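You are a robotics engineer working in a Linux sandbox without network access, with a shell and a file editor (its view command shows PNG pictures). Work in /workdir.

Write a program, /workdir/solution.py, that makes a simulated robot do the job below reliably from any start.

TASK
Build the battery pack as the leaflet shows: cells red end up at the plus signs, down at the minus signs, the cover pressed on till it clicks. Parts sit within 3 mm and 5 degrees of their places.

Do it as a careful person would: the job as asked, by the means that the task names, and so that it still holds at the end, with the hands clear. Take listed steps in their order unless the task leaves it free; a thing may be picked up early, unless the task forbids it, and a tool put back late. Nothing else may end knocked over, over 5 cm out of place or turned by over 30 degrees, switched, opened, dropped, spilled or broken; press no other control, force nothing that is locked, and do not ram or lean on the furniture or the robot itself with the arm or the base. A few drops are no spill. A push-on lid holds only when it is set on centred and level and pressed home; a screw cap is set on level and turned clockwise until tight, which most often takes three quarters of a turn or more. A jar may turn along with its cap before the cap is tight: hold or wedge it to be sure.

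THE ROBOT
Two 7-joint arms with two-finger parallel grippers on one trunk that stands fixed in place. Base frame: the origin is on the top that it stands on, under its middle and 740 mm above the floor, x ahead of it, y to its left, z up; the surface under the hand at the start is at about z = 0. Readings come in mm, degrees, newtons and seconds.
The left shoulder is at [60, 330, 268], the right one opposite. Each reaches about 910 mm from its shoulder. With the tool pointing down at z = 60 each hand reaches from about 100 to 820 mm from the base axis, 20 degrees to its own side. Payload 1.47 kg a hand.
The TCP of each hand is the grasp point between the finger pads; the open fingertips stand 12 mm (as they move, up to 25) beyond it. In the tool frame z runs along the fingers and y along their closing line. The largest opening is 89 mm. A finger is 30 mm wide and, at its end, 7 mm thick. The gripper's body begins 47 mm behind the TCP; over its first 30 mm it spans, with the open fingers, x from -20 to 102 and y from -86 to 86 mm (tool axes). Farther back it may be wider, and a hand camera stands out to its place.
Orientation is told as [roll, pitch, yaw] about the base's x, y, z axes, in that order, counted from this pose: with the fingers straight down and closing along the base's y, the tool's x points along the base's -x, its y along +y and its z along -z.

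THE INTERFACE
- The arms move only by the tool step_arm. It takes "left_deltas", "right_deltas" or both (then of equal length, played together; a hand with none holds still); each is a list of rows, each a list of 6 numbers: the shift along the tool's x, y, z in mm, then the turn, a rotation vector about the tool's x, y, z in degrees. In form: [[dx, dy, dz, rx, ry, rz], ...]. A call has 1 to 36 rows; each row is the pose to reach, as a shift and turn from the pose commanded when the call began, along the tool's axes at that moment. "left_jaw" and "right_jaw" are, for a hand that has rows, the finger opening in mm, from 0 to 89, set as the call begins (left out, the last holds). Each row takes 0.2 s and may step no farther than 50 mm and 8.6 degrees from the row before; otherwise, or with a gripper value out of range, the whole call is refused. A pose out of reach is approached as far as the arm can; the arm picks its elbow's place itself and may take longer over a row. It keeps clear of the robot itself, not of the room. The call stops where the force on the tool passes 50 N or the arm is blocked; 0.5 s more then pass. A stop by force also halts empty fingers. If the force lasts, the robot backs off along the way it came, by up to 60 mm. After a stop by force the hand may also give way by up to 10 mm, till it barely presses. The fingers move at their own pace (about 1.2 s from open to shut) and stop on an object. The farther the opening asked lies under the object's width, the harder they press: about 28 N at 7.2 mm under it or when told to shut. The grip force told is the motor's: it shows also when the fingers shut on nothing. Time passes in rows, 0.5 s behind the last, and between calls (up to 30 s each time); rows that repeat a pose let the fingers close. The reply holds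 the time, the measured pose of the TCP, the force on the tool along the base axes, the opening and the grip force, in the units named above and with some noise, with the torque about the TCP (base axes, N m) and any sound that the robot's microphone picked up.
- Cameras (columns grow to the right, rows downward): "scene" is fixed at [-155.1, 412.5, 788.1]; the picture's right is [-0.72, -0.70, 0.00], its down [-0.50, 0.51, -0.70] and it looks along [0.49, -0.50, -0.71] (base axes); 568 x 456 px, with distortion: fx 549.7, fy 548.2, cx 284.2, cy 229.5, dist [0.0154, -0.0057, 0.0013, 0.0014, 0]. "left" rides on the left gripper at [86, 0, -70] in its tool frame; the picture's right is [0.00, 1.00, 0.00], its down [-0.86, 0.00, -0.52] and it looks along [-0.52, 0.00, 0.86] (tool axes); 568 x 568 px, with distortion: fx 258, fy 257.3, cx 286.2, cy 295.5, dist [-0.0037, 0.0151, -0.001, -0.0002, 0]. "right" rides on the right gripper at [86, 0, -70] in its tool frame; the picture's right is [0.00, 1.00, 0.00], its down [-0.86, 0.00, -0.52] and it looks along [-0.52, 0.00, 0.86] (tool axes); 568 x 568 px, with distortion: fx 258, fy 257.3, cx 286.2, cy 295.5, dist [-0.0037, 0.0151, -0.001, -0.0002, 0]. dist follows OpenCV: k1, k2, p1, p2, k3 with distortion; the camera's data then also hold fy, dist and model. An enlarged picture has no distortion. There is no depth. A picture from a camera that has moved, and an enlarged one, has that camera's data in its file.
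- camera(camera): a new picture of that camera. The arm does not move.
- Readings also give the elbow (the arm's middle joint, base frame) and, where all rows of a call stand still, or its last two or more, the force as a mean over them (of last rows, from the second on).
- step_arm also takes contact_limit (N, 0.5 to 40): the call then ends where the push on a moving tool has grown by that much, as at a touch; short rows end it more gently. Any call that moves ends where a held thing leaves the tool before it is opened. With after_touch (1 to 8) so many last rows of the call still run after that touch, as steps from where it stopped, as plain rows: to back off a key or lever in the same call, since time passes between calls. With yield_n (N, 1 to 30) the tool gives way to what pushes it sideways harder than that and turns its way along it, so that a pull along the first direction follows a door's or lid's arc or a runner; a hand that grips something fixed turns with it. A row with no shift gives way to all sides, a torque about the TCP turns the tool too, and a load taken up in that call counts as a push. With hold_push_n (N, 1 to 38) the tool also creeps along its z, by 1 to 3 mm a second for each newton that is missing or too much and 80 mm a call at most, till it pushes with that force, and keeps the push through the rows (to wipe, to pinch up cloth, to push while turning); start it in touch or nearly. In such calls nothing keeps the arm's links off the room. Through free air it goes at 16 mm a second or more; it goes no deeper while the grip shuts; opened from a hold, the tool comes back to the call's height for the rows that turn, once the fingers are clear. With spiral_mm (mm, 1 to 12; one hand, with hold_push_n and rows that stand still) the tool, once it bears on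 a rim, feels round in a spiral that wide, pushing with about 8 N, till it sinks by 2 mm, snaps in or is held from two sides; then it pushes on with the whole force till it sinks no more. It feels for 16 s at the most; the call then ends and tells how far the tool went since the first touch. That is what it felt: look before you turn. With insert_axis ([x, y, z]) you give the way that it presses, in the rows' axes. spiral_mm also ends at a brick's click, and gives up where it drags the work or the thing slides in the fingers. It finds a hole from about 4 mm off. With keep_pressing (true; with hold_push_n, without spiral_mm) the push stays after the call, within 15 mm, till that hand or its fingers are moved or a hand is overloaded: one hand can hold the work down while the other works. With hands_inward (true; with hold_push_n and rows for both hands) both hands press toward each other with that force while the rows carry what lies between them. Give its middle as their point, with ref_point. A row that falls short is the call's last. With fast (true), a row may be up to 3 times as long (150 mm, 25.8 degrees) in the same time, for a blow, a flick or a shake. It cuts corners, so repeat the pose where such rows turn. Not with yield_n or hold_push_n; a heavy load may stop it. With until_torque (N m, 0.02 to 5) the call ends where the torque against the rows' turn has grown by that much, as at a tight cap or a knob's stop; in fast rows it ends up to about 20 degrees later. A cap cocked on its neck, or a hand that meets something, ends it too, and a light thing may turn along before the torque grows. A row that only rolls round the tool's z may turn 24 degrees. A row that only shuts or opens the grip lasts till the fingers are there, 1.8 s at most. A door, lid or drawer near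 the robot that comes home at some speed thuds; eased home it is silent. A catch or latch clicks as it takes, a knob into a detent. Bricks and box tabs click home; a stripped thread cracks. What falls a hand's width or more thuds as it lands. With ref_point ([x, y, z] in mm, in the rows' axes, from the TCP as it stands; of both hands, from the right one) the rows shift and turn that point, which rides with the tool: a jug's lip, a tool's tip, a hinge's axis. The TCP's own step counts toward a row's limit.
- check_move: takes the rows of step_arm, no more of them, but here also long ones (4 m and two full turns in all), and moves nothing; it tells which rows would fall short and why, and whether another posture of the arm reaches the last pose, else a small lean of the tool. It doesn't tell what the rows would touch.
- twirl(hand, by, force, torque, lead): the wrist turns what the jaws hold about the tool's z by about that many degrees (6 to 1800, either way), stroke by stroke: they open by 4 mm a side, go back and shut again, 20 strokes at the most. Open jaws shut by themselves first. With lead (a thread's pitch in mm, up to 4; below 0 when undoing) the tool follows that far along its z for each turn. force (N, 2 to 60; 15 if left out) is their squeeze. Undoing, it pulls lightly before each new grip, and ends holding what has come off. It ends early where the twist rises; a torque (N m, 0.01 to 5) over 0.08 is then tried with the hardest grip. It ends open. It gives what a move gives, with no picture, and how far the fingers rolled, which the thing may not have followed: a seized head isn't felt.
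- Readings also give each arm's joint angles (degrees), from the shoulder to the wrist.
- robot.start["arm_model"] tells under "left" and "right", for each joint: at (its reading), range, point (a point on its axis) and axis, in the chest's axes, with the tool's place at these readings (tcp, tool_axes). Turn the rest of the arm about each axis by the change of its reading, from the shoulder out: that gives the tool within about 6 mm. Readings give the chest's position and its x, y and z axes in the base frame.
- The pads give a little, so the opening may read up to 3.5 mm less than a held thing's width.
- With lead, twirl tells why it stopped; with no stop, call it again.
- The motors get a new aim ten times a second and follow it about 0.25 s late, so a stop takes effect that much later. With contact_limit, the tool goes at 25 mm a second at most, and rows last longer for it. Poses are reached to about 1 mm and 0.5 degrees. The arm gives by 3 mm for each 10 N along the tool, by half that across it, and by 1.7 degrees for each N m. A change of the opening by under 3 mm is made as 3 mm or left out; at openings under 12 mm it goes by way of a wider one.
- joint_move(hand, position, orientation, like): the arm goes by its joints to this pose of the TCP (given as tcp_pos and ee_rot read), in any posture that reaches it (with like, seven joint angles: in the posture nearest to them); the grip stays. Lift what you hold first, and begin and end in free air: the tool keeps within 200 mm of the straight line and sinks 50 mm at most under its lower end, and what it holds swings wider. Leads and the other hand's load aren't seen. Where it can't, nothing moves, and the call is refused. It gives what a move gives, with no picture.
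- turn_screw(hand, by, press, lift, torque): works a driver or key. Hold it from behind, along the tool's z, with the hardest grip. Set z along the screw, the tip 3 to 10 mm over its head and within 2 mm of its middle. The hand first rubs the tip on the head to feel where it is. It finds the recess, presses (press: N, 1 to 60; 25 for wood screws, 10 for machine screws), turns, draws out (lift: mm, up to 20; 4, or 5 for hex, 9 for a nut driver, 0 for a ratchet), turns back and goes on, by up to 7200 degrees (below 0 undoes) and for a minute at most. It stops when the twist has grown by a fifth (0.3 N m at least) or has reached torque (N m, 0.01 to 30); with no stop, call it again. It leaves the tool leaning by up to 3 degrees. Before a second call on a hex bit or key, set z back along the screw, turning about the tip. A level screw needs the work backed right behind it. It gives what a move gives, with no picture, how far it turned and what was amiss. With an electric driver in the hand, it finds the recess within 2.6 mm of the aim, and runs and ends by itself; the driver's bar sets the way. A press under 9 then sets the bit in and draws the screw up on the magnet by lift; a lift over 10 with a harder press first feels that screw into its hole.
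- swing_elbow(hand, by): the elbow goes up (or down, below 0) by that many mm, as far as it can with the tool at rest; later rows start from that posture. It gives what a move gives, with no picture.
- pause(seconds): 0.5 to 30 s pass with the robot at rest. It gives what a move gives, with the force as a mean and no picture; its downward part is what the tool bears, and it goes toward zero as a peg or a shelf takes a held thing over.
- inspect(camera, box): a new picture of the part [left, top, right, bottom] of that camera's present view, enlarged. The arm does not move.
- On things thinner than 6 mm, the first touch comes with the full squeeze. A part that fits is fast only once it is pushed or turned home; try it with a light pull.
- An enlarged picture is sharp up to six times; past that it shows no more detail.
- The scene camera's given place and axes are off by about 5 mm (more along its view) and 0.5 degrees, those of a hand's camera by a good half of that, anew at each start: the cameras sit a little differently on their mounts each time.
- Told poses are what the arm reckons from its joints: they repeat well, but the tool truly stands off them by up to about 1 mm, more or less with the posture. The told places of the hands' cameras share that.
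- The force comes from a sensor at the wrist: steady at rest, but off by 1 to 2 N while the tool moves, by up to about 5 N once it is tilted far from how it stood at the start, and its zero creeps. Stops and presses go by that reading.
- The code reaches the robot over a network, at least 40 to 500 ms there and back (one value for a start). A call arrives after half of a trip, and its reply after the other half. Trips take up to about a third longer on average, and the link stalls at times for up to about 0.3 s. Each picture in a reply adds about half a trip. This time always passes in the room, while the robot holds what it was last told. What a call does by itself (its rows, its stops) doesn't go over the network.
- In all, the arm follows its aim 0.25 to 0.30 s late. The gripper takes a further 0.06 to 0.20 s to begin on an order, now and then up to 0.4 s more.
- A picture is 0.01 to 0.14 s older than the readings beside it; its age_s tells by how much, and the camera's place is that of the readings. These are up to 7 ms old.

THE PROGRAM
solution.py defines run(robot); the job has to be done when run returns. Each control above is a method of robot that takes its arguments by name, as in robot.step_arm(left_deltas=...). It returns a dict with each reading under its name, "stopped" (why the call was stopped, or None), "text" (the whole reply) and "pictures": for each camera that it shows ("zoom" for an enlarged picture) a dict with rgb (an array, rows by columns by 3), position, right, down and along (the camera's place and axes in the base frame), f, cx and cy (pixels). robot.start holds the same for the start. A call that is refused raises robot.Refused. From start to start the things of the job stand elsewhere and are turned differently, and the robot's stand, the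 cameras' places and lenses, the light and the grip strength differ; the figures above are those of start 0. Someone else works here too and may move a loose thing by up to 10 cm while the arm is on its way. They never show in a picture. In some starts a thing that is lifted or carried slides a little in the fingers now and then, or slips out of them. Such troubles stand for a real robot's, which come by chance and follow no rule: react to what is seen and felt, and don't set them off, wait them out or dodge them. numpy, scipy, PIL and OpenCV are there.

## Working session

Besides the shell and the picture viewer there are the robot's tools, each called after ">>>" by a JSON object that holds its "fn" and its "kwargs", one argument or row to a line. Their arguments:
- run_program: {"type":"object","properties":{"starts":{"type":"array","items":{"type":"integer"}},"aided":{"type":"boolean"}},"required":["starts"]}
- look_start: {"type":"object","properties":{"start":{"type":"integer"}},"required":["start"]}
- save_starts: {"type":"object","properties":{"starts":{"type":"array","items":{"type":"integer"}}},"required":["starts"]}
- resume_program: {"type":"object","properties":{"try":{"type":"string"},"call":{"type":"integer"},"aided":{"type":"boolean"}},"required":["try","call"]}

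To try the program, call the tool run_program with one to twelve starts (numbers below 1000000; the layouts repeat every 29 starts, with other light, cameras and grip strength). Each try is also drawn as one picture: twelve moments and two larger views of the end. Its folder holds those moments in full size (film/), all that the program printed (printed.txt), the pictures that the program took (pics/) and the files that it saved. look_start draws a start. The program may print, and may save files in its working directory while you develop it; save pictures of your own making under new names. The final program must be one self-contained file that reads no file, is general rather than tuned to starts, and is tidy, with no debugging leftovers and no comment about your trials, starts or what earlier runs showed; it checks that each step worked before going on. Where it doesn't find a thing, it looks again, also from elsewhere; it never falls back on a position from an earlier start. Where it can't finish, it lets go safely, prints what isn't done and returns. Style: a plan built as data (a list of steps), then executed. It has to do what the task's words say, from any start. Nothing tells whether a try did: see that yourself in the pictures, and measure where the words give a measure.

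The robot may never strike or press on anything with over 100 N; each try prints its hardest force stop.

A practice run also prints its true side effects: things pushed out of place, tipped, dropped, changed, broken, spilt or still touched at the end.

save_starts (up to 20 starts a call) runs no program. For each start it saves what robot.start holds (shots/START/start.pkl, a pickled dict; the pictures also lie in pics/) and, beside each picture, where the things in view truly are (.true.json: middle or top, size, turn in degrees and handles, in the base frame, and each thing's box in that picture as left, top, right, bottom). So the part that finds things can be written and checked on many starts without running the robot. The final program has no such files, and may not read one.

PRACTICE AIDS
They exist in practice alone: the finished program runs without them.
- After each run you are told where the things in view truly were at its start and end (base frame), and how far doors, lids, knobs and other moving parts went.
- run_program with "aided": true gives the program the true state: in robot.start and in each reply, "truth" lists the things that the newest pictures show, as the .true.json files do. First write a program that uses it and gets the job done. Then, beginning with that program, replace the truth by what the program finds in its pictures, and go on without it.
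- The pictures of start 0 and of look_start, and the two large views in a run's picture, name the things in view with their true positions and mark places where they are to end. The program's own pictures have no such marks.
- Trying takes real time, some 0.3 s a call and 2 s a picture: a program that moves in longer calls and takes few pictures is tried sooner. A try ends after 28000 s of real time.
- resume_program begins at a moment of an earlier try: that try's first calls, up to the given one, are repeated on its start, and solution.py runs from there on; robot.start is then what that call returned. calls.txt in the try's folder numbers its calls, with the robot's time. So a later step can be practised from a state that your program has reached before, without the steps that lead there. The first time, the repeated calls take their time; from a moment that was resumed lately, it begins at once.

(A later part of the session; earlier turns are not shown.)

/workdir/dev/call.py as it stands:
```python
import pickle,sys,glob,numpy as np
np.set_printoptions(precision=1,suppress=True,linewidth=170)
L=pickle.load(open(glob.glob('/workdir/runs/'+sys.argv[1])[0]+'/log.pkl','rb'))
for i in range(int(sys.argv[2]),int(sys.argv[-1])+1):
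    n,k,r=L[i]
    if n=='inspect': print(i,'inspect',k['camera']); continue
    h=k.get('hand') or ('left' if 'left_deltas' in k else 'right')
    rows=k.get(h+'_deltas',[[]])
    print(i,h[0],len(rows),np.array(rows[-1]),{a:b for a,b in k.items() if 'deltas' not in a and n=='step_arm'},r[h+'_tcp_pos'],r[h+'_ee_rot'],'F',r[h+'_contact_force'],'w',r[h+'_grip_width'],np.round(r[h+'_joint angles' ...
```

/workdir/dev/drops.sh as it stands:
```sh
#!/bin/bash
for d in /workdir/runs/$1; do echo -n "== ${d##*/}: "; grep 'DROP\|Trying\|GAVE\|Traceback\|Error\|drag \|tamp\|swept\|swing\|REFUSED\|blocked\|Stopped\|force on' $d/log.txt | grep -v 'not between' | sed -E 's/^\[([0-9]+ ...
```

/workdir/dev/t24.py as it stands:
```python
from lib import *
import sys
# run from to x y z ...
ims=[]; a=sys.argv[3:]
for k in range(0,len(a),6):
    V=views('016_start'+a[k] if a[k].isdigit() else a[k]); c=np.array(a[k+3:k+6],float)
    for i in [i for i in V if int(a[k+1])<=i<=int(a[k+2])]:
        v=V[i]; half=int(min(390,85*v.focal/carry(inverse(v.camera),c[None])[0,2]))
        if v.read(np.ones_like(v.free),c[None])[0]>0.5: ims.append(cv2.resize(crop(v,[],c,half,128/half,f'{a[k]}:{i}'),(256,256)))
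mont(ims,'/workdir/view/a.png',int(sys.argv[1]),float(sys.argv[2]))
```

>>> {"fn": "run_program", "kwargs": {
  "starts": [58,59,60,62,63,64,66,67,68,69],
  "aided": true
}}

```text
start 58: the program ran to its end; ended at 583 s after 347 calls; force stops 0; side effects: none; picture: runs/018_start58/film.png
truly, at the start (base frame, mm): green cell middle [228.0, 193.0, 42.0], turned -143.0 degrees; green cell middle [272.0, 144.0, 44.0], turned -90.0 degrees; green cell middle [272.0, 94.0, 44.0], turned -90.0 degrees; green cell middle [321.0, 219.0, 44.0], turned -90.0 degrees; green cell middle [321.0, 169.0, 44.0], turned -90.0 degrees; green cell middle [322.0, 119.0, 44.0], turned -90.0 degrees; green cell middle [322.0, 69.0, 44.0], turned -90.0 degrees; green cell middle [371.0, 194.0, 44.0], turned -90.0 degrees; green cell middle [372.0, 144.0, 44.0], turned -90.0 degrees; green cell middle [372.0, 94.0, 44.0], turned -90.0 degrees; blue circuit board middle [445.0, 145.0, 37.0], turned -90.0 degrees; white cell spacer middle [327.0, -467.0, 22.0], turned -91.0 degrees; yellow contact plate middle [405.0, -469.0, 19.0], turned -91.0 degrees; red pack cover middle [232.0, -411.0, 26.0], turned -120.0 degrees; battery leaflet middle [604.0, -138.0, 133.0], turned -88.0 degrees; cell housing middle [349.0, -150.0, 53.0], turned -90.0 degrees
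truly, at the end (base frame, mm): green cell middle [351.0, -192.0, 51.0], turned -144.0 degrees; green cell middle [330.0, -129.0, 51.0], turned -90.0 degrees; green cell middle [351.0, -150.0, 51.0], turned -90.0 degrees; green cell middle [351.0, -129.0, 51.0], turned -89.0 degrees; green cell middle [330.0, -149.0, 51.0], turned -88.0 degrees; green cell middle [330.0, -170.0, 51.0], turned -76.0 degrees; green cell middle [330.0, -108.0, 51.0], turned -89.0 degrees; green cell middle [351.0, -108.0, 51.0], turned -90.0 degrees; green cell middle [351.0, -171.0, 51.0], turned -89.0 degrees; green cell middle [330.0, -191.0, 51.0], turned -85.0 degrees; blue circuit board middle [365.0, -150.0, 55.0], turned -90.0 degrees; red pack cover middle [345.0, -149.0, 79.0], turned -90.0 degrees; pack parts board middle [311.0, -467.0, 9.0], turned -91.0 degrees; cell board middle [351.0, 144.0, 15.0], turned -90.0 degrees; orange t-shirt middle [455.0, -664.0, 35.0], its own corners (two of the hem, then the upper outer ends) [[460.0, -583.0, 2.0], [478.0, -659.0, 1.0], [357.0, -680.0, 1.0], [528.0, -603.0, 3.0]], the middle of its top edge [403.0, -755.0, 2.0], 17% lying open; cell housing middle [349.0, -149.0, 53.0], turned -90.0 degrees
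[346 580s] Done: cover pressed on.

start 59: the program ran to its end; ended at 622 s after 310 calls; force stops 0; side effects: none; picture: runs/018_start59/film.png
truly, at the start (base frame, mm): green cell middle [261.0, 292.0, 44.0], turned -90.0 degrees; green cell middle [260.0, 242.0, 44.0], turned -90.0 degrees; green cell middle [260.0, 192.0, 44.0], turned -90.0 degrees; green cell middle [311.0, 317.0, 44.0], turned -90.0 degrees; green cell middle [310.0, 267.0, 44.0], turned -90.0 degrees; green cell middle [310.0, 217.0, 44.0], turned -90.0 degrees; green cell middle [310.0, 167.0, 44.0], turned -90.0 degrees; green cell middle [361.0, 291.0, 44.0], turned -90.0 degrees; green cell middle [360.0, 241.0, 44.0], turned -90.0 degrees; green cell middle [436.0, 173.0, 42.0], turned -38.0 degrees; blue circuit board middle [433.0, 241.0, 37.0], turned -90.0 degrees; white cell spacer middle [319.0, -341.0, 22.0], turned -96.0 degrees; yellow contact plate middle [397.0, -349.0, 19.0], turned -96.0 degrees; red pack cover middle [250.0, -277.0, 26.0], turned 76.0 degrees; cell housing middle [349.0, -50.0, 53.0], turned -90.0 degrees; battery leaflet middle [571.0, -99.0, 133.0], turned -85.0 degrees
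truly, at the end (base frame, mm): green cell middle [331.0, -89.0, 51.0], turned -75.0 degrees; green cell middle [331.0, -68.0, 51.0], turned -91.0 degrees; green cell middle [331.0, -5.0, 51.0], turned -91.0 degrees; green cell middle [352.0, -69.0, 51.0], turned -91.0 degrees; green cell middle [352.0, -6.0, 51.0], turned -90.0 degrees; green cell middle [352.0, -27.0, 51.0], turned -91.0 degrees; green cell middle [331.0, -48.0, 51.0], turned -91.0 degrees; green cell middle [352.0, -48.0, 51.0], turned -91.0 degrees; green cell middle [331.0, -27.0, 51.0], turned -90.0 degrees; green cell middle [352.0, -89.0, 51.0], turned -31.0 degrees; blue circuit board middle [366.0, -47.0, 55.0], turned -90.0 degrees; red pack cover middle [345.0, -47.0, 79.0], turned 90.0 degrees; cell board middle [340.0, 243.0, 15.0], turned -90.0 degrees; pack parts board middle [303.0, -339.0, 9.0], turned -96.0 degrees; orange t-shirt middle [455.0, -564.0, 35.0], its own corners (two of the hem, then the upper outer ends) [[460.0, -483.0, 2.0], [478.0, -559.0, 1.0], [357.0, -580.0, 1.0], [528.0, -503.0, 3.0]], the middle of its top edge [403.0, -655.0, 2.0], 17% lying open; battery leaflet middle [571.0, -99.0, 133.0], turned -85.0 degrees
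[309 618s] Done: cover pressed on.

start 60: the program ran to its end; ended at 717 s after 370 calls; force stops 0; side effects: none; picture: runs/018_start60/film.png
truly, at the start (base frame, mm): green cell middle [219.0, 141.0, 44.0], turned -86.0 degrees; green cell middle [222.0, 91.0, 44.0], turned -86.0 degrees; green cell middle [225.0, 41.0, 44.0], turned -86.0 degrees; green cell middle [267.0, 169.0, 44.0], turned -86.0 degrees; green cell middle [270.0, 119.0, 44.0], turned -86.0 degrees; green cell middle [273.0, 70.0, 44.0], turned -86.0 degrees; green cell middle [276.0, 20.0, 44.0], turned -86.0 degrees; green cell middle [319.0, 148.0, 44.0], turned -86.0 degrees; green cell middle [322.0, 98.0, 44.0], turned -86.0 degrees; green cell middle [394.0, 20.0, 42.0], turned 75.0 degrees; blue circuit board middle [395.0, 102.0, 37.0], turned -86.0 degrees; white cell spacer middle [296.0, -480.0, 22.0], turned -88.0 degrees; yellow contact plate middle [374.0, -477.0, 19.0], turned -88.0 degrees; red pack cover middle [168.0, -465.0, 26.0], turned 68.0 degrees; battery leaflet middle [554.0, -218.0, 133.0], turned -91.0 degrees; cell housing middle [299.0, -200.0, 53.0], turned -90.0 degrees
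truly, at the end (base frame, mm): green cell middle [281.0, -242.0, 51.0], turned -81.0 degrees; green cell middle [302.0, -178.0, 51.0], turned -83.0 degrees; green cell middle [281.0, -158.0, 51.0], turned -71.0 degrees; green cell middle [301.0, -220.0, 51.0], turned -82.0 degrees; green cell middle [302.0, -200.0, 51.0], turned -86.0 degrees; green cell middle [281.0, -179.0, 51.0], turned -83.0 degrees; green cell middle [281.0, -200.0, 51.0], turned -84.0 degrees; green cell middle [302.0, -157.0, 51.0], turned -86.0 degrees; green cell middle [281.0, -220.0, 51.0], turned 147.0 degrees; green cell middle [302.0, -241.0, 51.0], turned 75.0 degrees; blue circuit board middle [317.0, -199.0, 55.0], turned -90.0 degrees; red pack cover middle [295.0, -199.0, 79.0], turned 90.0 degrees; cell board middle [302.0, 96.0, 15.0], turned -86.0 degrees; pack parts board middle [280.0, -481.0, 9.0], turned -88.0 degrees; orange t-shirt middle [405.0, -714.0, 35.0], its own corners (two of the hem, then the upper outer ends) [[410.0, -633.0, 2.0], [428.0, -709.0, 1.0], [307.0, -730.0, 1.0], [478.0, -653.0, 3.0]], the middle of its top edge [353.0, -806.0, 2.0], 17% lying open; cell housing middle [299.0, -199.0, 53.0], turned -90.0 degrees
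[369 713s] Done: cover pressed on.

start 62: the program ran to its end; ended at 839 s after 481 calls; force stops 0; side effects: none; picture: runs/018_start62/film.png
truly, at the start (base frame, mm): green cell middle [202.0, 390.0, 33.0], turned -161.0 degrees; green cell middle [270.0, 335.0, 44.0], turned -90.0 degrees; green cell middle [198.0, 282.0, 33.0], turned 12.0 degrees; green cell middle [320.0, 410.0, 44.0], turned -90.0 degrees; green cell middle [320.0, 360.0, 44.0], turned -90.0 degrees; green cell middle [320.0, 310.0, 44.0], turned -90.0 degrees; green cell middle [320.0, 260.0, 44.0], turned -90.0 degrees; green cell middle [370.0, 385.0, 44.0], turned -90.0 degrees; green cell middle [370.0, 335.0, 44.0], turned -90.0 degrees; green cell middle [370.0, 285.0, 44.0], turned -90.0 degrees; blue circuit board middle [443.0, 335.0, 37.0], turned -90.0 degrees; white cell spacer middle [359.0, -222.0, 22.0], turned -97.0 degrees; yellow contact plate middle [437.0, -232.0, 19.0], turned -97.0 degrees; red pack cover middle [265.0, -179.0, 26.0], turned -85.0 degrees; cell board middle [350.0, 335.0, 15.0], turned -90.0 degrees; cell housing middle [349.0, 50.0, 53.0], turned -90.0 degrees
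truly, at the end (base frame, mm): green cell middle [330.0, 29.0, 51.0], turned -107.0 degrees; green cell middle [351.0, 72.0, 51.0], turned -89.0 degrees; green cell middle [351.0, 93.0, 51.0], turned -90.0 degrees; green cell middle [330.0, 71.0, 51.0], turned -90.0 degrees; green cell middle [330.0, 8.0, 51.0], turned 179.0 degrees; green cell middle [330.0, 92.0, 51.0], turned -90.0 degrees; green cell middle [351.0, 29.0, 51.0], turned -92.0 degrees; green cell middle [351.0, 50.0, 51.0], turned -90.0 degrees; blue circuit board middle [366.0, 51.0, 55.0], turned -90.0 degrees; red pack cover middle [345.0, 50.0, 79.0], turned -90.0 degrees; cell board middle [350.0, 335.0, 15.0], turned -90.0 degrees; pack parts board middle [344.0, -220.0, 9.0], turned -97.0 degrees; orange t-shirt middle [455.0, -464.0, 35.0], its own corners (two of the hem, then the upper outer ends) [[460.0, -383.0, 2.0], [478.0, -459.0, 1.0], [357.0, -480.0, 1.0], [528.0, -403.0, 3.0]], the middle of its top edge [403.0, -555.0, 2.0], 17% lying open; cell housing middle [349.0, 50.0, 53.0], turned -90.0 degrees; pack jig middle [345.0, 50.0, 16.0], turned -90.0 degrees
[480 836s] Done: cover pressed on.

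start 63: the program ran to its end; ended at 700 s after 380 calls; force stops 0; side effects: none; picture: runs/018_start63/film.png
truly, at the start (base frame, mm): green cell middle [277.0, 386.0, 44.0], turned -87.0 degrees; green cell middle [279.0, 336.0, 44.0], turned -87.0 degrees; green cell middle [201.0, 282.0, 33.0], turned -89.0 degrees; green cell middle [325.0, 413.0, 44.0], turned -87.0 degrees; green cell middle [328.0, 364.0, 44.0], turned -87.0 degrees; green cell middle [330.0, 314.0, 44.0], turned -87.0 degrees; green cell middle [332.0, 264.0, 44.0], turned -87.0 degrees; green cell middle [377.0, 391.0, 44.0], turned -87.0 degrees; green cell middle [379.0, 341.0, 44.0], turned -87.0 degrees; green cell middle [426.0, 262.0, 42.0], turned -178.0 degrees; blue circuit board middle [452.0, 344.0, 37.0], turned -87.0 degrees; white cell spacer middle [343.0, -256.0, 22.0], turned -90.0 degrees; yellow contact plate middle [421.0, -257.0, 19.0], turned -90.0 degrees; red pack cover middle [234.0, -189.0, 26.0], turned -53.0 degrees; battery leaflet middle [603.0, 50.0, 133.0], turned -90.0 degrees; cell housing middle [349.0, 50.0, 53.0], turned -90.0 degrees
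truly, at the end (base frame, mm): green cell middle [351.0, 92.0, 51.0], turned -85.0 degrees; green cell middle [330.0, 29.0, 51.0], turned -86.0 degrees; green cell middle [330.0, 8.0, 51.0], turned -111.0 degrees; green cell middle [351.0, 29.0, 51.0], turned -86.0 degrees; green cell middle [351.0, 50.0, 51.0], turned -87.0 degrees; green cell middle [351.0, 71.0, 51.0], turned -85.0 degrees; green cell middle [330.0, 50.0, 51.0], turned -85.0 degrees; green cell middle [330.0, 92.0, 51.0], turned -86.0 degrees; green cell middle [330.0, 71.0, 51.0], turned -86.0 degrees; green cell middle [351.0, 8.0, 51.0], turned -177.0 degrees; blue circuit board middle [366.0, 50.0, 55.0], turned -90.0 degrees; red pack cover middle [345.0, 50.0, 79.0], turned -89.0 degrees; cell board middle [359.0, 340.0, 15.0], turned -88.0 degrees; pack parts board middle [327.0, -256.0, 9.0], turned -90.0 degrees; orange t-shirt middle [455.0, -464.0, 35.0], its own corners (two of the hem, then the upper outer ends) [[460.0, -383.0, 2.0], [478.0, -459.0, 1.0], [357.0, -480.0, 1.0], [528.0, -403.0, 3.0]], the middle of its top edge [402.0, -556.0, 2.0], 17% lying open; cell housing middle [349.0, 50.0, 53.0], turned -90.0 degrees
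[377 694s]   posture right 3 -> 38 [ 40.  -2.  14. 128.   0.  54.   9.] [ 24.  -2.  30. 127.   1.  5

start 64: the program ran to its end; ended at 558 s after 336 calls; force stops 0; side effects: none; picture: runs/018_start64/film.png
truly, at the start (base frame, mm): green cell middle [212.0, 238.0, 33.0], turned -164.0 degrees; green cell middle [270.0, 185.0, 44.0], turned -90.0 degrees; green cell middle [234.0, 134.0, 42.0], turned 7.0 degrees; green cell middle [320.0, 260.0, 44.0], turned -90.0 degrees; green cell middle [320.0, 210.0, 44.0], turned -90.0 degrees; green cell middle [320.0, 160.0, 44.0], turned -90.0 degrees; green cell middle [320.0, 110.0, 44.0], turned -90.0 degrees; green cell middle [370.0, 235.0, 44.0], turned -90.0 degrees; green cell middle [370.0, 185.0, 44.0], turned -90.0 degrees; green cell middle [370.0, 135.0, 44.0], turned -90.0 degrees; blue circuit board middle [443.0, 185.0, 37.0], turned -90.0 degrees; white cell spacer middle [370.0, -381.0, 22.0], turned -92.0 degrees; yellow contact plate middle [447.0, -384.0, 19.0], turned -92.0 degrees; red pack cover middle [275.0, -320.0, 26.0], turned 69.0 degrees; cell housing middle [349.0, -100.0, 53.0], turned -90.0 degrees; cell board middle [350.0, 185.0, 15.0], turned -90.0 degrees
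truly, at the end (base frame, mm): green cell middle [351.0, -78.0, 51.0], turned -90.0 degrees; green cell middle [330.0, -79.0, 51.0], turned -90.0 degrees; green cell middle [352.0, -57.0, 51.0], turned -90.0 degrees; green cell middle [351.0, -121.0, 51.0], turned -89.0 degrees; green cell middle [351.0, -100.0, 51.0], turned -90.0 degrees; green cell middle [330.0, -141.0, 51.0], turned 65.0 degrees; green cell middle [331.0, -120.0, 51.0], turned -93.0 degrees; green cell middle [331.0, -58.0, 51.0], turned -90.0 degrees; blue circuit board middle [366.0, -99.0, 55.0], turned -90.0 degrees; red pack cover middle [345.0, -99.0, 79.0], turned 90.0 degrees; cell board middle [350.0, 185.0, 15.0], turned -90.0 degrees; pack parts board middle [354.0, -380.0, 9.0], turned -92.0 degrees; orange t-shirt middle [455.0, -614.0, 35.0], its own corners (two of the hem, then the upper outer ends) [[460.0, -533.0, 2.0], [478.0, -609.0, 1.0], [357.0, -630.0, 1.0], [528.0, -553.0, 3.0]], the middle of its top edge [403.0, -705.0, 2.0], 17% lying open; cell housing middle [349.0, -99.0, 53.0], turned -90.0 degrees; pack jig middle [345.0, -100.0, 16.0], turned -90.0 degrees
[335 555s] Done: cover pressed on.

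start 66: the program ran to its end; ended at 996 s after 650 calls; force stops 1, the hardest at 50 N; side effects: none; picture: runs/018_start66/film.png
truly, at the start (base frame, mm): green cell middle [270.0, 289.0, 44.0], turned -92.0 degrees; green cell middle [268.0, 239.0, 44.0], turned -92.0 degrees; green cell middle [266.0, 190.0, 44.0], turned -92.0 degrees; green cell middle [321.0, 312.0, 44.0], turned -92.0 degrees; green cell middle [319.0, 262.0, 44.0], turned -92.0 degrees; green cell middle [317.0, 212.0, 44.0], turned -92.0 degrees; green cell middle [314.0, 162.0, 44.0], turned -92.0 degrees; green cell middle [370.0, 285.0, 44.0], turned -92.0 degrees; green cell middle [368.0, 235.0, 44.0], turned -92.0 degrees; green cell middle [452.0, 158.0, 42.0], turned 141.0 degrees; blue circuit board middle [440.0, 232.0, 37.0], turned -92.0 degrees; white cell spacer middle [369.0, -323.0, 22.0], turned -82.0 degrees; yellow contact plate middle [446.0, -312.0, 19.0], turned -82.0 degrees; red pack cover middle [282.0, -336.0, 26.0], turned -82.0 degrees; cell housing middle [349.0, -50.0, 53.0], turned -90.0 degrees; pack jig middle [345.0, -50.0, 16.0], turned -90.0 degrees
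truly, at the end (base frame, mm): green cell middle [331.0, -92.0, 51.0], turned -94.0 degrees; green cell middle [352.0, -71.0, 51.0], turned -95.0 degrees; green cell middle [352.0, -93.0, 51.0], turned -104.0 degrees; green cell middle [331.0, -30.0, 51.0], turned -103.0 degrees; green cell middle [331.0, -8.0, 51.0], turned -94.0 degrees; green cell middle [352.0, -29.0, 51.0], turned -109.0 degrees; green cell middle [352.0, -51.0, 51.0], turned -92.0 degrees; green cell middle [331.0, -51.0, 51.0], turned -103.0 degrees; green cell middle [331.0, -72.0, 51.0], turned -94.0 degrees; green cell middle [352.0, -8.0, 51.0], turned 149.0 degrees; blue circuit board middle [367.0, -50.0, 55.0], turned -90.0 degrees; white cell spacer middle [376.0, -324.0, 22.0], turned -82.0 degrees; yellow contact plate middle [207.0, 79.0, 2.0], turned -45.0 degrees; red pack cover middle [387.0, -157.0, 66.0], turned -67.0 degrees; orange t-shirt middle [455.0, -564.0, 35.0], its own corners (two of the hem, then the upper outer ends) [[460.0, -483.0, 2.0], [478.0, -559.0, 1.0], [357.0, -580.0, 1.0], [528.0, -503.0, 3.0]], the middle of its top edge [402.0, -656.0, 2.0], 17% lying open; cell board middle [348.0, 236.0, 15.0], turned -92.0 degrees
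[650 996s] Done: cover pressed on.

start 67: the program ran to its end; ended at 1894 s after 869 calls; force stops 0; side effects: none; picture: runs/018_start67/film.png
truly, at the start (base frame, mm): green cell middle [181.0, 285.0, 33.0], turned 178.0 degrees; green cell middle [270.0, 235.0, 44.0], turned -90.0 degrees; green cell middle [270.0, 185.0, 44.0], turned -90.0 degrees; green cell middle [320.0, 310.0, 44.0], turned -90.0 degrees; green cell middle [320.0, 260.0, 44.0], turned -90.0 degrees; green cell middle [320.0, 210.0, 44.0], turned -90.0 degrees; green cell middle [320.0, 160.0, 44.0], turned -90.0 degrees; green cell middle [370.0, 285.0, 44.0], turned -90.0 degrees; green cell middle [370.0, 235.0, 44.0], turned -90.0 degrees; green cell middle [370.0, 185.0, 44.0], turned -90.0 degrees; blue circuit board middle [443.0, 235.0, 37.0], turned -90.0 degrees; white cell spacer middle [374.0, -336.0, 22.0], turned -88.0 degrees; yellow contact plate middle [452.0, -334.0, 19.0], turned -88.0 degrees; red pack cover middle [256.0, -311.0, 26.0], turned -94.0 degrees; battery leaflet middle [606.0, -20.0, 133.0], turned -89.0 degrees; cell housing middle [349.0, -50.0, 53.0], turned -90.0 degrees
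truly, at the end (base frame, mm): green cell middle [-13.0, -128.0, 9.0], turned -127.0 degrees; green cell middle [352.0, -29.0, 51.0], turned -89.0 degrees; green cell middle [351.0, -91.0, 51.0], turned -89.0 degrees; green cell middle [352.0, -71.0, 51.0], turned 54.0 degrees; green cell middle [331.0, -8.0, 51.0], turned -90.0 degrees; green cell middle [330.0, -28.0, 51.0], turned -91.0 degrees; green cell middle [330.0, -49.0, 51.0], turned -92.0 degrees; green cell middle [352.0, -7.0, 51.0], turned -90.0 degrees; green cell middle [331.0, -92.0, 51.0], turned 179.0 degrees; green cell middle [352.0, -50.0, 51.0], turned -90.0 degrees; blue circuit board middle [367.0, -49.0, 55.0], turned -90.0 degrees; red pack cover middle [345.0, -50.0, 79.0], turned -90.0 degrees; cell board middle [350.0, 235.0, 15.0], turned -90.0 degrees; pack parts board middle [358.0, -337.0, 9.0], turned -88.0 degrees; orange t-shirt middle [455.0, -564.0, 35.0], its own corners (two of the hem, then the upper outer ends) [[460.0, -483.0, 2.0], [478.0, -559.0, 1.0], [357.0, -580.0, 1.0], [528.0, -503.0, 3.0]], the middle of its top edge [403.0, -655.0, 2.0], 17% lying open; cell housing middle [349.0, -50.0, 53.0], turned -90.0 degrees
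[868 1890s] Done: cover pressed on.

start 68: the program ran to its end; ended at 823 s after 458 calls; force stops 0; side effects: none; picture: runs/018_start68/film.png
truly, at the start (base frame, mm): green cell middle [172.0, 180.0, 33.0], turned -46.0 degrees; green cell middle [256.0, 127.0, 44.0], turned -84.0 degrees; green cell middle [262.0, 77.0, 44.0], turned -84.0 degrees; green cell middle [298.0, 206.0, 44.0], turned -84.0 degrees; green cell middle [304.0, 157.0, 44.0], turned -84.0 degrees; green cell middle [309.0, 107.0, 44.0], turned -84.0 degrees; green cell middle [314.0, 57.0, 44.0], turned -84.0 degrees; green cell middle [351.0, 187.0, 44.0], turned -84.0 degrees; green cell middle [356.0, 137.0, 44.0], turned -84.0 degrees; green cell middle [361.0, 87.0, 44.0], turned -84.0 degrees; blue circuit board middle [429.0, 145.0, 37.0], turned -84.0 degrees; white cell spacer middle [332.0, -439.0, 22.0], turned -95.0 degrees; yellow contact plate middle [409.0, -445.0, 19.0], turned -95.0 degrees; red pack cover middle [244.0, -432.0, 26.0], turned -95.0 degrees; cell housing middle [349.0, -150.0, 53.0], turned -90.0 degrees; pack jig middle [345.0, -150.0, 16.0], turned -90.0 degrees
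truly, at the end (base frame, mm): green cell middle [352.0, -191.0, 51.0], turned 30.0 degrees; green cell middle [330.0, -129.0, 51.0], turned -78.0 degrees; green cell middle [352.0, -107.0, 51.0], turned -83.0 degrees; green cell middle [330.0, -171.0, 51.0], turned 77.0 degrees; green cell middle [330.0, -192.0, 51.0], turned 124.0 degrees; green cell middle [351.0, -171.0, 51.0], turned -78.0 degrees; green cell middle [331.0, -149.0, 51.0], turned -61.0 degrees; green cell middle [352.0, -150.0, 51.0], turned -82.0 degrees; green cell middle [351.0, -129.0, 51.0], turned -76.0 degrees; green cell middle [331.0, -107.0, 51.0], turned -77.0 degrees; blue circuit board middle [398.0, 96.0, 23.0], turned -82.0 degrees; red pack cover middle [345.0, -150.0, 79.0], turned -90.0 degrees; cell board middle [336.0, 135.0, 15.0], turned -84.0 degrees; pack parts board middle [316.0, -437.0, 9.0], turned -95.0 degrees; orange t-shirt middle [455.0, -664.0, 35.0], its own corners (two of the hem, then the upper outer ends) [[460.0, -583.0, 2.0], [478.0, -659.0, 1.0], [357.0, -680.0, 1.0], [528.0, -603.0, 3.0]], the middle of its top edge [403.0, -755.0, 2.0], 17% lying open; cell housing middle [349.0, -150.0, 53.0], turned -90.0 degrees
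[457 820s] Done: cover pressed on.

start 69: the program ran to its end; ended at 510 s after 303 calls; force stops 0; side effects: none; picture: runs/018_start69/film.png
truly, at the start (base frame, mm): green cell middle [182.0, 279.0, 33.0], turned -116.0 degrees; green cell middle [277.0, 242.0, 44.0], turned -92.0 degrees; green cell middle [220.0, 199.0, 33.0], turned 25.0 degrees; green cell middle [330.0, 315.0, 44.0], turned -92.0 degrees; green cell middle [328.0, 265.0, 44.0], turned -92.0 degrees; green cell middle [327.0, 215.0, 44.0], turned -92.0 degrees; green cell middle [311.0, 125.0, 33.0], turned 20.0 degrees; green cell middle [379.0, 289.0, 44.0], turned -92.0 degrees; green cell middle [377.0, 239.0, 44.0], turned -92.0 degrees; green cell middle [376.0, 189.0, 44.0], turned -92.0 degrees; blue circuit board middle [450.0, 237.0, 37.0], turned -92.0 degrees; white cell spacer middle [325.0, -360.0, 22.0], turned -89.0 degrees; yellow contact plate middle [403.0, -358.0, 19.0], turned -89.0 degrees; red pack cover middle [214.0, -293.0, 26.0], turned -4.0 degrees; battery leaflet middle [577.0, -168.0, 133.0], turned -86.0 degrees; orange t-shirt middle [455.0, -564.0, 35.0], its own corners (two of the hem, then the upper outer ends) [[460.0, -483.0, 2.0], [478.0, -559.0, 1.0], [357.0, -580.0, 1.0], [528.0, -503.0, 3.0]], the middle of its top edge [402.0, -656.0, 2.0], 17% lying open
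truly, at the end (base frame, mm): green cell middle [331.0, -91.0, 51.0], turned -133.0 degrees; green cell middle [352.0, -71.0, 51.0], turned -96.0 degrees; green cell middle [352.0, -91.0, 51.0], turned 33.0 degrees; green cell middle [331.0, -29.0, 51.0], turned -101.0 degrees; green cell middle [352.0, -8.0, 51.0], turned -92.0 degrees; green cell middle [331.0, -71.0, 51.0], turned -94.0 degrees; green cell middle [331.0, -50.0, 51.0], turned 16.0 degrees; green cell middle [331.0, -8.0, 51.0], turned -93.0 degrees; green cell middle [351.0, -29.0, 51.0], turned -95.0 degrees; green cell middle [352.0, -50.0, 51.0], turned -100.0 degrees; blue circuit board middle [367.0, -50.0, 55.0], turned -90.0 degrees; red pack cover middle [345.0, -50.0, 79.0], turned 90.0 degrees; cell board middle [357.0, 239.0, 15.0], turned -92.0 degrees; pack parts board middle [309.0, -360.0, 9.0], turned -89.0 degrees; orange t-shirt middle [455.0, -564.0, 35.0], its own corners (two of the hem, then the upper outer ends) [[460.0, -483.0, 2.0], [478.0, -559.0, 1.0], [357.0, -580.0, 1.0], [528.0, -503.0, 3.0]], the middle of its top edge [402.0, -656.0, 2.0], 17% lying open; battery leaflet middle [577.0, -168.0, 133.0], turned -86.0 degrees
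[302 506s] Done: cover pressed on.
```

```bash
cd /workdir/dev && ./drops.sh '018*'; grep -c snap ../runs/018*/log.txt | cut -c17- | tr '\n' ' '
```

```text
== 018_start58: 165 DROP board |187 fingers did not close squarely on board.|246 DROP spacer |281 DROP plate |319 DROP cover |
== 018_start59: 166 DROP board |180 fingers met something on their way to board.|282 DROP cover |
== 018_start60: 46 DROP cell |100 DROP cell |172 DROP cell |239 DROP spacer |294 DROP plate |335 DROP cover |
== 018_start62: 54 DROP cell |188 DROP cell |236 DROP board |296 DROP spacer |360 DROP plate |425 DROP cover |
== 018_start63: 168 DROP board |210 DROP spacer |270 DROP plate |290 fingers did not close squarely on plate.|299 drag right |305 plate first had to be drawn into open.|344 DROP cover |
== 018_start64: 44 DROP cell |229 DROP spacer |306 DROP cover |
== 018_start66: 53 DROP cell |84 DROP cell |145 DROP cell |197 DROP board |268 drag left |271 left arm fell short of its aim.|271 drag left |275 left arm fell short of its aim.|275 drag left |276 left arm was stopped in row 3 (left hand): held thing le|276 drag left |278 left arm fell short of its aim.|278 drag left |282 left arm fell short of its aim.|282 drag left |283 left arm was stopped in row 3 (left hand): held thing le|283 GAVE UP spacer |313 swept 0.49 |313 housing is not seen where it stood.|317 swept 0.44 |317 housing is not seen where it stood.|339 swept 0.49 |339 housing is not seen where it stood.|343 swept 0.45 |343 housing is not seen where it stood.|343 GAVE UP plate |347 ! None stopped in row 16 (left hand): force on tool pass|358 DROP cover |422 no loose cover.|479 no loose cover.|536 no loose cover.|593 no loose cover.|650 no loose cover.|650 GAVE UP cover |
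== 018_start67: 97 DROP cell |133 drag left |137 cell first had to be drawn into open.|271 cell is no longer where it was seen.|382 drag left |386 cell first had to be drawn into open.|401 cell is no longer where it was seen.|440 drag left |444 cell first had to be drawn into open.|463 DROP cell |513 right arm fell short of its aim.|517 cell is no longer where it was seen.|555 cell is no longer where it was seen.|596 drag left |602 cell first had to be drawn into open.|644 drag left |648 cell first had to be drawn into open.|688 drag left |692 cell first had to be drawn into open.|692 GAVE UP cell |698 DROP board |732 DROP spacer |771 DROP plate |809 DROP cover |
== 018_start68: 29 DROP cell |60 DROP cell |177 DROP cell |232 DROP cell |249 drag left |253 cell first had to be drawn into open.|305 DROP board |318 fingers met something on their way to board.|329 fingers met something on their way to board.|339 fingers met something on their way to board.|351 fingers met something on their way to board.|362 drag left |368 board first had to be drawn into open.|368 GAVE UP board |382 DROP spacer |412 DROP plate |
== 018_start69: 174 DROP board |212 DROP spacer |275 DROP cover |
t58/log.txt:1 t59/log.txt:1 t60/log.txt:1 t62/log.txt:1 t63/log.txt:1 t64/log.txt:1 t66/log.txt:0 t67/log.txt:1 t68/log.txt:1 t69/log.txt:1 
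```

```bash
cd /workdir/dev && awk -F'[][ ]' '$2>=196 && $2<=314' ../runs/018_start66/log.txt | grep -v "   cell\|  sits\|  track\|  posture" | cut -c1-210 | awk '!/   fit/ || $5+0>0.3 || $6+0>0.3' | uniq | head -70
```

```text
[197 330s] DROP circuit board [434.1 201.2 181.2]
[198 332s]   ! thud None
[200 334s] Trying again: the circuit board is not between the fingers.
[207 342s] survey [414.6 138.6 190.6] False
[207 342s]    fit circuit board 0.87 [381.62  86.08  14.06] [ 54.7  -88.23 -88.19]
[207 342s]    fit circuit board 0.53 [381.62  86.08  14.08] [-54.75  88.2  -88.24]
[207 342s]    fit circuit board 0.87 [381.62  86.08  14.06] [79.76 49.51 49.47]
[207 342s]    fit circuit board 0.52 [381.62  86.08  14.06] [-79.81 -49.48  49.52]
[207 342s]    fit circuit board 0.86 [381.62  85.93  13.31] [ 54.73 -88.19 -88.15]
[207 342s]    fit circuit board 0.52 [381.62  85.93  13.32] [-54.78  88.16 -88.21]
[207 342s]    fit circuit board 0.86 [381.62  85.93  13.31] [79.74 49.55 49.51]
[207 342s]    fit circuit board 0.51 [381.62  85.93  13.31] [-79.79 -49.52  49.56]
[207 342s]    fit circuit board 0.54 [380.99  86.52  10.93] [ 46.07 -73.23 -98.19]
[207 342s]    fit circuit board 0.54 [380.99  86.52  10.93] [94.19 57.38 44.2 ]
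[207 342s]    mark circuit board 0.0 [0. 0. 0.]
[207 342s]   pick 174 left [381.62  86.08  14.06] tool [388.9  100.76  29.62] 64.0 -0.0 8.0 0.0 open 71.0
[209 349s]   take 0.68 [ 0.14  0.06  0.27  0.13  0.37 -0.16]
[211 354s]   shut 55.0 27.3 [-0.6  0.2 -0.4]
[214 361s]   in hand 0.88 [ 0.74 -0.44  0.83  0.2   3.1   0.15]
[214 361s]   handover 180.0 45.0 0.0 -0.0 | -5.0 45.0 4.0 -0.0
[219 368s]   take 1.0 [ 1.26  0.33  0.68  1.28 -0.89  0.29]
[221 372s]   shut 3.8 25.6 [-0.2 -0.1  0.3]
[229 391s]    mark circuit board 0.85 [  0. 180.   0.]
[233 404s]   in hand 0.96 [-0.39  0.15  0.8   0.08  1.26 -0.35]
[233 404s]   handover -90.0 0.0 45.0 -0.0 | -0.0 -44.0 -1.0 -0.0
[239 414s]   take 0.92 [ 0.43  1.18 -0.15  0.76 -0.99 -0.45]
[241 419s]   shut 54.7 26.7 [-1.   1.2 -2.8]
[248 430s]   in hand 0.88 [-0.31 -0.41  0.78 -0.01  0.04  0.07]
[248 430s]   handover 180.0 45.0 -0.0 0.0 | 90.0 0.0 -45.0 0.0
[252 439s]   take 0.88 [ 2.03 -0.44  0.07 -0.6   0.35  0.66]
[254 443s]   shut 3.8 25.3 [ 0.4  0.  -0.1]
[262 458s]   in hand 0.94 [-0.01 -0.12 -0.25  0.09 -0.6   0.11]
[263 462s]   insert [0. 0.] [ 0.06  0.12 17.06] rel 17.0 [-0.1  0.2  0. ]
[268 468s] Done: circuit board in its slot.
[268 468s]   drag left [342.01 -48.82  85.93] 180.0 0.0 0.0 0.0 [-30.     0.08   0.  ]
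[271 479s] Trying again: the left arm fell short of its aim.
[271 479s]   drag left [342.01 -48.82  85.93] 180.0 0.0 0.0 0.0 [30.   -0.08  0.  ]
[275 487s] Trying again: the left arm fell short of its aim.
[275 487s]   drag left [342.01 -48.82  85.93] 90.0 0.0 0.0 0.0 [ 0.08 30.    0.  ]
[276 490s]   ! None stopped in row 3 (left hand): the held thing left the tool; the commanded pose is now the measured one
[276 490s] Trying again: the left arm was stopped in row 3 (left hand): the held thing left the tool; the commanded pose is now the measured one.
[276 490s]   drag left [342.01 -48.82  85.93] 90.0 0.0 0.0 0.0 [ -0.08 -30.     0.  ]
[278 498s] Trying again: the left arm fell short of its aim.
[278 498s]   drag left [342.01 -48.82  85.93] 180.0 0.0 0.0 0.0 [-30.     0.08   0.  ]
[282 508s] Trying again: the left arm fell short of its aim.
[282 508s]   drag left [342.01 -48.82  85.93] 180.0 0.0 0.0 0.0 [30.   -0.08  0.  ]
[283 513s]   ! None stopped in row 3 (left hand): the held thing left the tool; the commanded pose is now the measured one
[283 513s] Trying again: the left arm was stopped in row 3 (left hand): the held thing left the tool; the commanded pose is now the measured one.
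[283 513s] GAVE UP the spacer is not in its place after 6 tries
[283 513s] Done: spacer over the cells.
[291 523s] survey [ 320.17 -314.71   62.52] False
[291 523s]    fit contact plate 0.86 [ 446.32 -313.06   19.88] [  0.02  -0.04 -81.68]
[291 523s]    fit contact plate 0.86 [ 446.33 -313.06   19.89] [  0.03  -0.04 -81.66]
[291 523s]    fit cover 0.83 [ 281.74 -338.1    24.07] [ -0.02   0.08 -82.02]
[291 523s]    fit cover 0.82 [ 281.59 -338.24   23.83] [ -0.02   0.07 -82.14]
[291 523s]    fit cover 0.82 [ 281.58 -338.23   23.81] [ -0.02   0.07 -82.13]
[291 523s]    fit cover 0.31 [ 282.68 -338.76   26.13] [ 95.51 -82.27 -49.46]
[291 523s]    fit cover 0.32 [ 282.59 -339.04   25.38] [ 95.62 -83.29 -46.29]
[291 523s]    mark cover 2.64 [0. 0. 0.]
[291 523s]   pick 1 right [ 446.32 -313.06   19.88] tool [ 446.3  -313.06   37.96] -82.0 0.0 -0.0 0.0 open 52.0
[293 528s]   take 0.9 [-0.37 -0.1  -0.45 -0.02 -0.29  0.  ]
[295 532s]   shut 35.8 27.7 [0.1 0.1 0. ]
[297 535s]   ! thud stopped in row 6 (right hand): the held thing left the tool; the commanded pose is now the measured one
[298 536s] Trying again: the contact plate is not between the fingers.
[304 542s] survey [ 425.9 -252.1  132.8] False
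[304 542s]    fit contact plate 0.85 [ 447.57 -309.97   19.64] [  -0.08   -0.1  -105.23]
[304 542s]    fit contact plate 0.85 [ 447.57 -309.98   19.61] [  -0.08   -0.1  -105.22]
[304 542s]    fit contact plate 0.85 [ 447.57 -309.98   19.61] [  -0.09   -0.1  -105.22]
[304 542s]    fit cover 0.9 [ 281.82 -338.57   24.78] [  0.02   0.14 -82.25]
[304 542s]    fit cover 0.9 [ 281.86 -338.54   24.82] [  0.03   0.14 -82.24]
```

```bash
cd /workdir/dev && grep "fit spacer" ../runs/018*/log.txt | awk '$5>0.45' | awk '{k=$1 $2} !(k in s){s[k]; print}' | cut -c9-130 | awk -F'[][]' '{split($4,a," "); if (a[3]>50) print}' | head; python3 call.py 018_start66 269 276 | cut -c1-330; python3 call.py 018_start66 343 349 | cut -c1-420;  awk -F'[][ ]' '$2>=343 && $2<=358' ../runs/018_start66/log.txt | cut -c1-200
```

```text
018_start58/log.txt:[260 445s]    fit spacer 0.93 [ 345.8  -181.55   88.33] [ 0.01 -0.03 91.04]
018_start60/log.txt:[182 346s]    fit spacer 0.46 [ 292.12 -199.32   56.85] [ 0.01  0.05 90.02]
018_start62/log.txt:[68 117s]    fit spacer 0.74 [340.65  52.11  57.35] [ 0.01 -0.05 89.88]
018_start62/log.txt:[310 552s]    fit spacer 0.79 [349.84 -20.96  61.03] [ 39.52 -41.84  88.16]
018_start66/log.txt:[94 158s]    fit spacer 0.76 [342.01 -48.82  57.11] [ 0.04 -0.02 89.85]
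018_start67/log.txt:[119 207s]    fit spacer 0.57 [342.35 -26.93  57.41] [ 0.    0.03 90.47]
018_start67/log.txt:[151 283s]    fit spacer 0.6 [342.68 -69.38  57.59] [-0.02  0.05 90.24]
018_start67/log.txt:[165 317s]    fit spacer 0.68 [342.58 -48.28  57.23] [ 0.05 -0.04 90.37]
018_start67/log.txt:[249 503s]    fit spacer 0.64 [342.7  -47.96  57.34] [ 0.04 -0.02 90.45]
018_start67/log.txt:[284 588s]    fit spacer 0.64 [342.45 -50.34  57.31] [ 0.03 -0.01 90.  ]
269 r 12 [-242.2  236.  -115.8    0.    -0.   -45. ] {} [340.8, -410.0, 269.6] [0.0, 0.2, -89.8] F [-0.1, 0.1, -0.3] w 70.1 [  -3  -38  -10  142   -6   75 -100] 
270 l 16 [359.9  -2.4 169.4   0.    0.  -89.9] {'left_jaw': 4.0} [343.7, -50.1, 107.8] [-0.1, 0.3, 179.7] F [-1.7, 3.1, 13.5] w 3.8 [ 24  12  30 126  -9  44  60] 
271 l 2 [-1.7 -1.3  6.9 -0.  -0.1 -0. ] {} [343.7, -50.0, 107.7] [0.1, 0.3, 179.7] F [-2.6, 5.4, 26.2] w 3.8 [ 24  12  30 126  -9  44  59] 
272 l 3 [  0.    0.  -24.8   0.    0.    0. ] {} [339.9, -46.9, 118.2] [-0.1, 0.0, 179.7] F [-0.4, 0.0, -0.3] w 4.5 [ 24  10  30 126  -7  46  58] 
273 l 2 [  3.8   2.3 -14.3  -0.    0.   -0. ] {} [344.2, -49.5, 133.1] [-0.1, 0.0, 179.7] F [-0.4, 0.0, -0.5] w 4.5 [ 24   9  30 124  -6  48  57] 
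274 l 4 [-1.9 -0.4 31.8 -0.  -0.1 -0.1] {'left_jaw': 4.0} [343.7, -50.1, 107.8] [0.0, 0.2, 179.7] F [-2.5, 2.1, 12.2] w 4.8 [ 24  12  30 126  -9  44  59] 
275 l 2 [-1.7 -1.3  6.9  0.  -0.1 -0. ] {} [343.6, -50.3, 107.8] [0.1, 0.5, 179.8] F [-2.6, 5.0, 23.9] w 4.8 [ 24  12  30 126  -9  44  60] 
276 l 3 [  0.1   0.  -24.8   0.    0.    0. ] {} [340.2, -47.6, 118.7] [0.0, -0.3, 179.8] F [-0.2, 0.0, -0.5] w 0.0 [ 24  10  30 126  -7  46  58] stopped in row 3 (left hand): the held thing left the tool; the commanded pose is now the measured one
343 inspect left
344 l 1 [0. 0. 0. 0. 0. 0.] {} [346.5, 83.7, 251.7] [-0.1, 0.1, 90.1] F [-0.3, -0.1, -0.7] w 35.8 [ 24 -19  15 132   5  67 -54] 
345 l 8 [  3.2 141.3  69.3  -0.1  -0.2 -44.9] {} [205.1, 80.2, 182.8] [0.3, -0.3, 134.7] F [-0.5, -0.2, -0.6] w 35.8 [ 26 -39  31 154  22  63  -5] 
346 l 4 [ 0.4 -0.2 88.   0.1  0.  -0.1] {} [204.9, 79.6, 95.3] [0.0, -0.1, 135.1] F [-0.3, -0.1, -0.6] w 35.8 [ 25 -27  38 162  25  43  -3] 
347 l 16 [ 0.2 -0.2 74.2 -0.  -0.   0. ] {'contact_limit': 4} [205.6, 79.9, 24.6] [0.1, -0.1, 135.1] F [0.1, -0.2, -0.8] w 35.8 [ 18  -8  46 165  17  22   3] stops so far: 1, the hardest at 50 N | stopped in row 16 (left hand): the force on the tool passed its limit at 50 N (the readings are from after the stop); the commanded pose is now the measured one
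348 l 1 [0. 0. 0. 0. 0. 0.] {'left_jaw': 51.8} [205.5, 80.1, 24.5] [0.0, -0.1, 135.1] F [-0.5, 0.1, -0.3] w 51.5 [ 18  -8  46 165  17  22   3] stops so far: 1, the hardest at 50 N
349 l 5 [  -0.2    0.1 -106.1    0.     0.     0. ] {} [205.1, 80.0, 130.8] [0.0, 0.0, 135.1] F [-0.5, 0.0, -0.3] w 51.5 [ 26 -33  35 160  24  51  -4] stops so far: 1, the hardest at 50 N
[343 623s]   swept 0.45 [1.48 0.67 0.1  0.   0.   0.  ]
[343 623s] Trying again: the housing is not seen where it stood.
[343 623s] GAVE UP the contact plate is not in its place after 6 tries
[347 639s]   ! None stopped in row 16 (left hand): the force on the tool passed its limit at 50 N (the readings are from after the stop); the commanded pose is now the measured one
[349 642s] Done: contact plate on the pins.
[349 642s]   pick 11 right [ 281.86 -338.54   24.82] tool [ 281.92 -338.88   40.84] -82.0 -0.0 8.0 -0.0 open 74.0
[350 644s]   posture right 10 -> 18 [ -2. -38. -11. 142.  -7.  75. -98.] [ -35.  -39.   15.  142.   10.   76. -116.] False
[354 649s]   take 0.46 [-1.26 -0.    0.85  0.05 -0.34  0.04]
[356 654s]   shut 57.9 27.3 [-0.1  0.2  0.1]
[358 659s] DROP cover [ 344.7 -190.2  140.5]
```

```bash
cd /workdir/dev && wc -l ../src/*.py | tail -1 && export OMP_NUM_THREADS=1 && awk -F'[][ ]' '$2>=305 && $2<=368' ../runs/018_start68/log.txt | grep "pick\|take\|touched\|drag\|survey\|mark\|DROP" | cut -c1-170; python3 t24.py 6 1 018_start68 308 330 398 96 23
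```

```text
 2007 total
[305 562s] DROP circuit board [426.2 127.4 174.5]
[315 572s] survey [394.8  22.1 173.5] False
[315 572s]    mark circuit board 0.0 [0. 0. 0.]
[315 572s]   pick 100 left [398.38  97.03  22.07] tool [373.27  93.01  33.73] 8.0 1.0 -34.0 0.0 open 89
[317 582s]   take 0.59 [-0.12  0.54  0.25  1.84 -0.71  0.17]
[318 584s]   touched, short [  0.27  -0.23 -17.96   0.33   0.07  -0.11] [ 0.6 -0.6  0.5]
[325 595s] survey [398.38  97.03  22.07] True
[325 595s]    mark circuit board 0.0 [0. 0. 0.]
[325 595s]   pick 180 left [397.71  96.69  22.57] tool [405.18  97.31  36.07] 99.0 29.0 -2.0 -0.0 open 71.0
[328 607s]   take 0.96 [ 0.47  0.01 -0.39  2.79 -0.33  0.45]
[329 609s]   touched, short [  0.22  -0.5  -22.53   0.39   0.18  -0.24] [ 0.7 -1.3  1. ]
[336 616s] survey [397.71  96.69  22.57] False
[336 616s]    mark circuit board 0.0 [0. 0. 0.]
[336 616s]   pick 389 left [398.48  97.22  22.25] tool [402.99 114.05  36.06] 98.0 26.0 0.0 0.0 open 71.0
[338 626s]   take 0.76 [ 0.8  -0.16  0.57  0.52  0.7  -0.89]
[339 628s]   touched, short [  0.37  -0.39 -23.06   0.12   0.24   0.07] [ 1.5 -0.8  0.6]
[348 643s] survey [398.48  97.22  22.25] True
[348 643s]    mark circuit board 0.0 [0. 0. 0.]
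[348 643s]   pick 390 left [397.81  96.74  22.45] tool [373.2   92.79  35.17] 188.0 -2.0 31.0 -0.0 open 89
[350 653s]   take 0.93 [-0.12 -0.13 -0.67  2.32 -0.12  0.88]
[351 655s]   touched, short [  0.31   0.03 -16.68  -0.06  -0.16  -0.06] [ 1.2 -1.6  1.7]
[362 669s] survey [397.81  96.74  22.45] False
[362 669s]    mark circuit board 0.0 [0. 0. 0.]
[362 669s]   drag left [398.37  97.15  60.78] 8.0 0.0 0.0 0.0 [29.71  4.18  0.  ]
```

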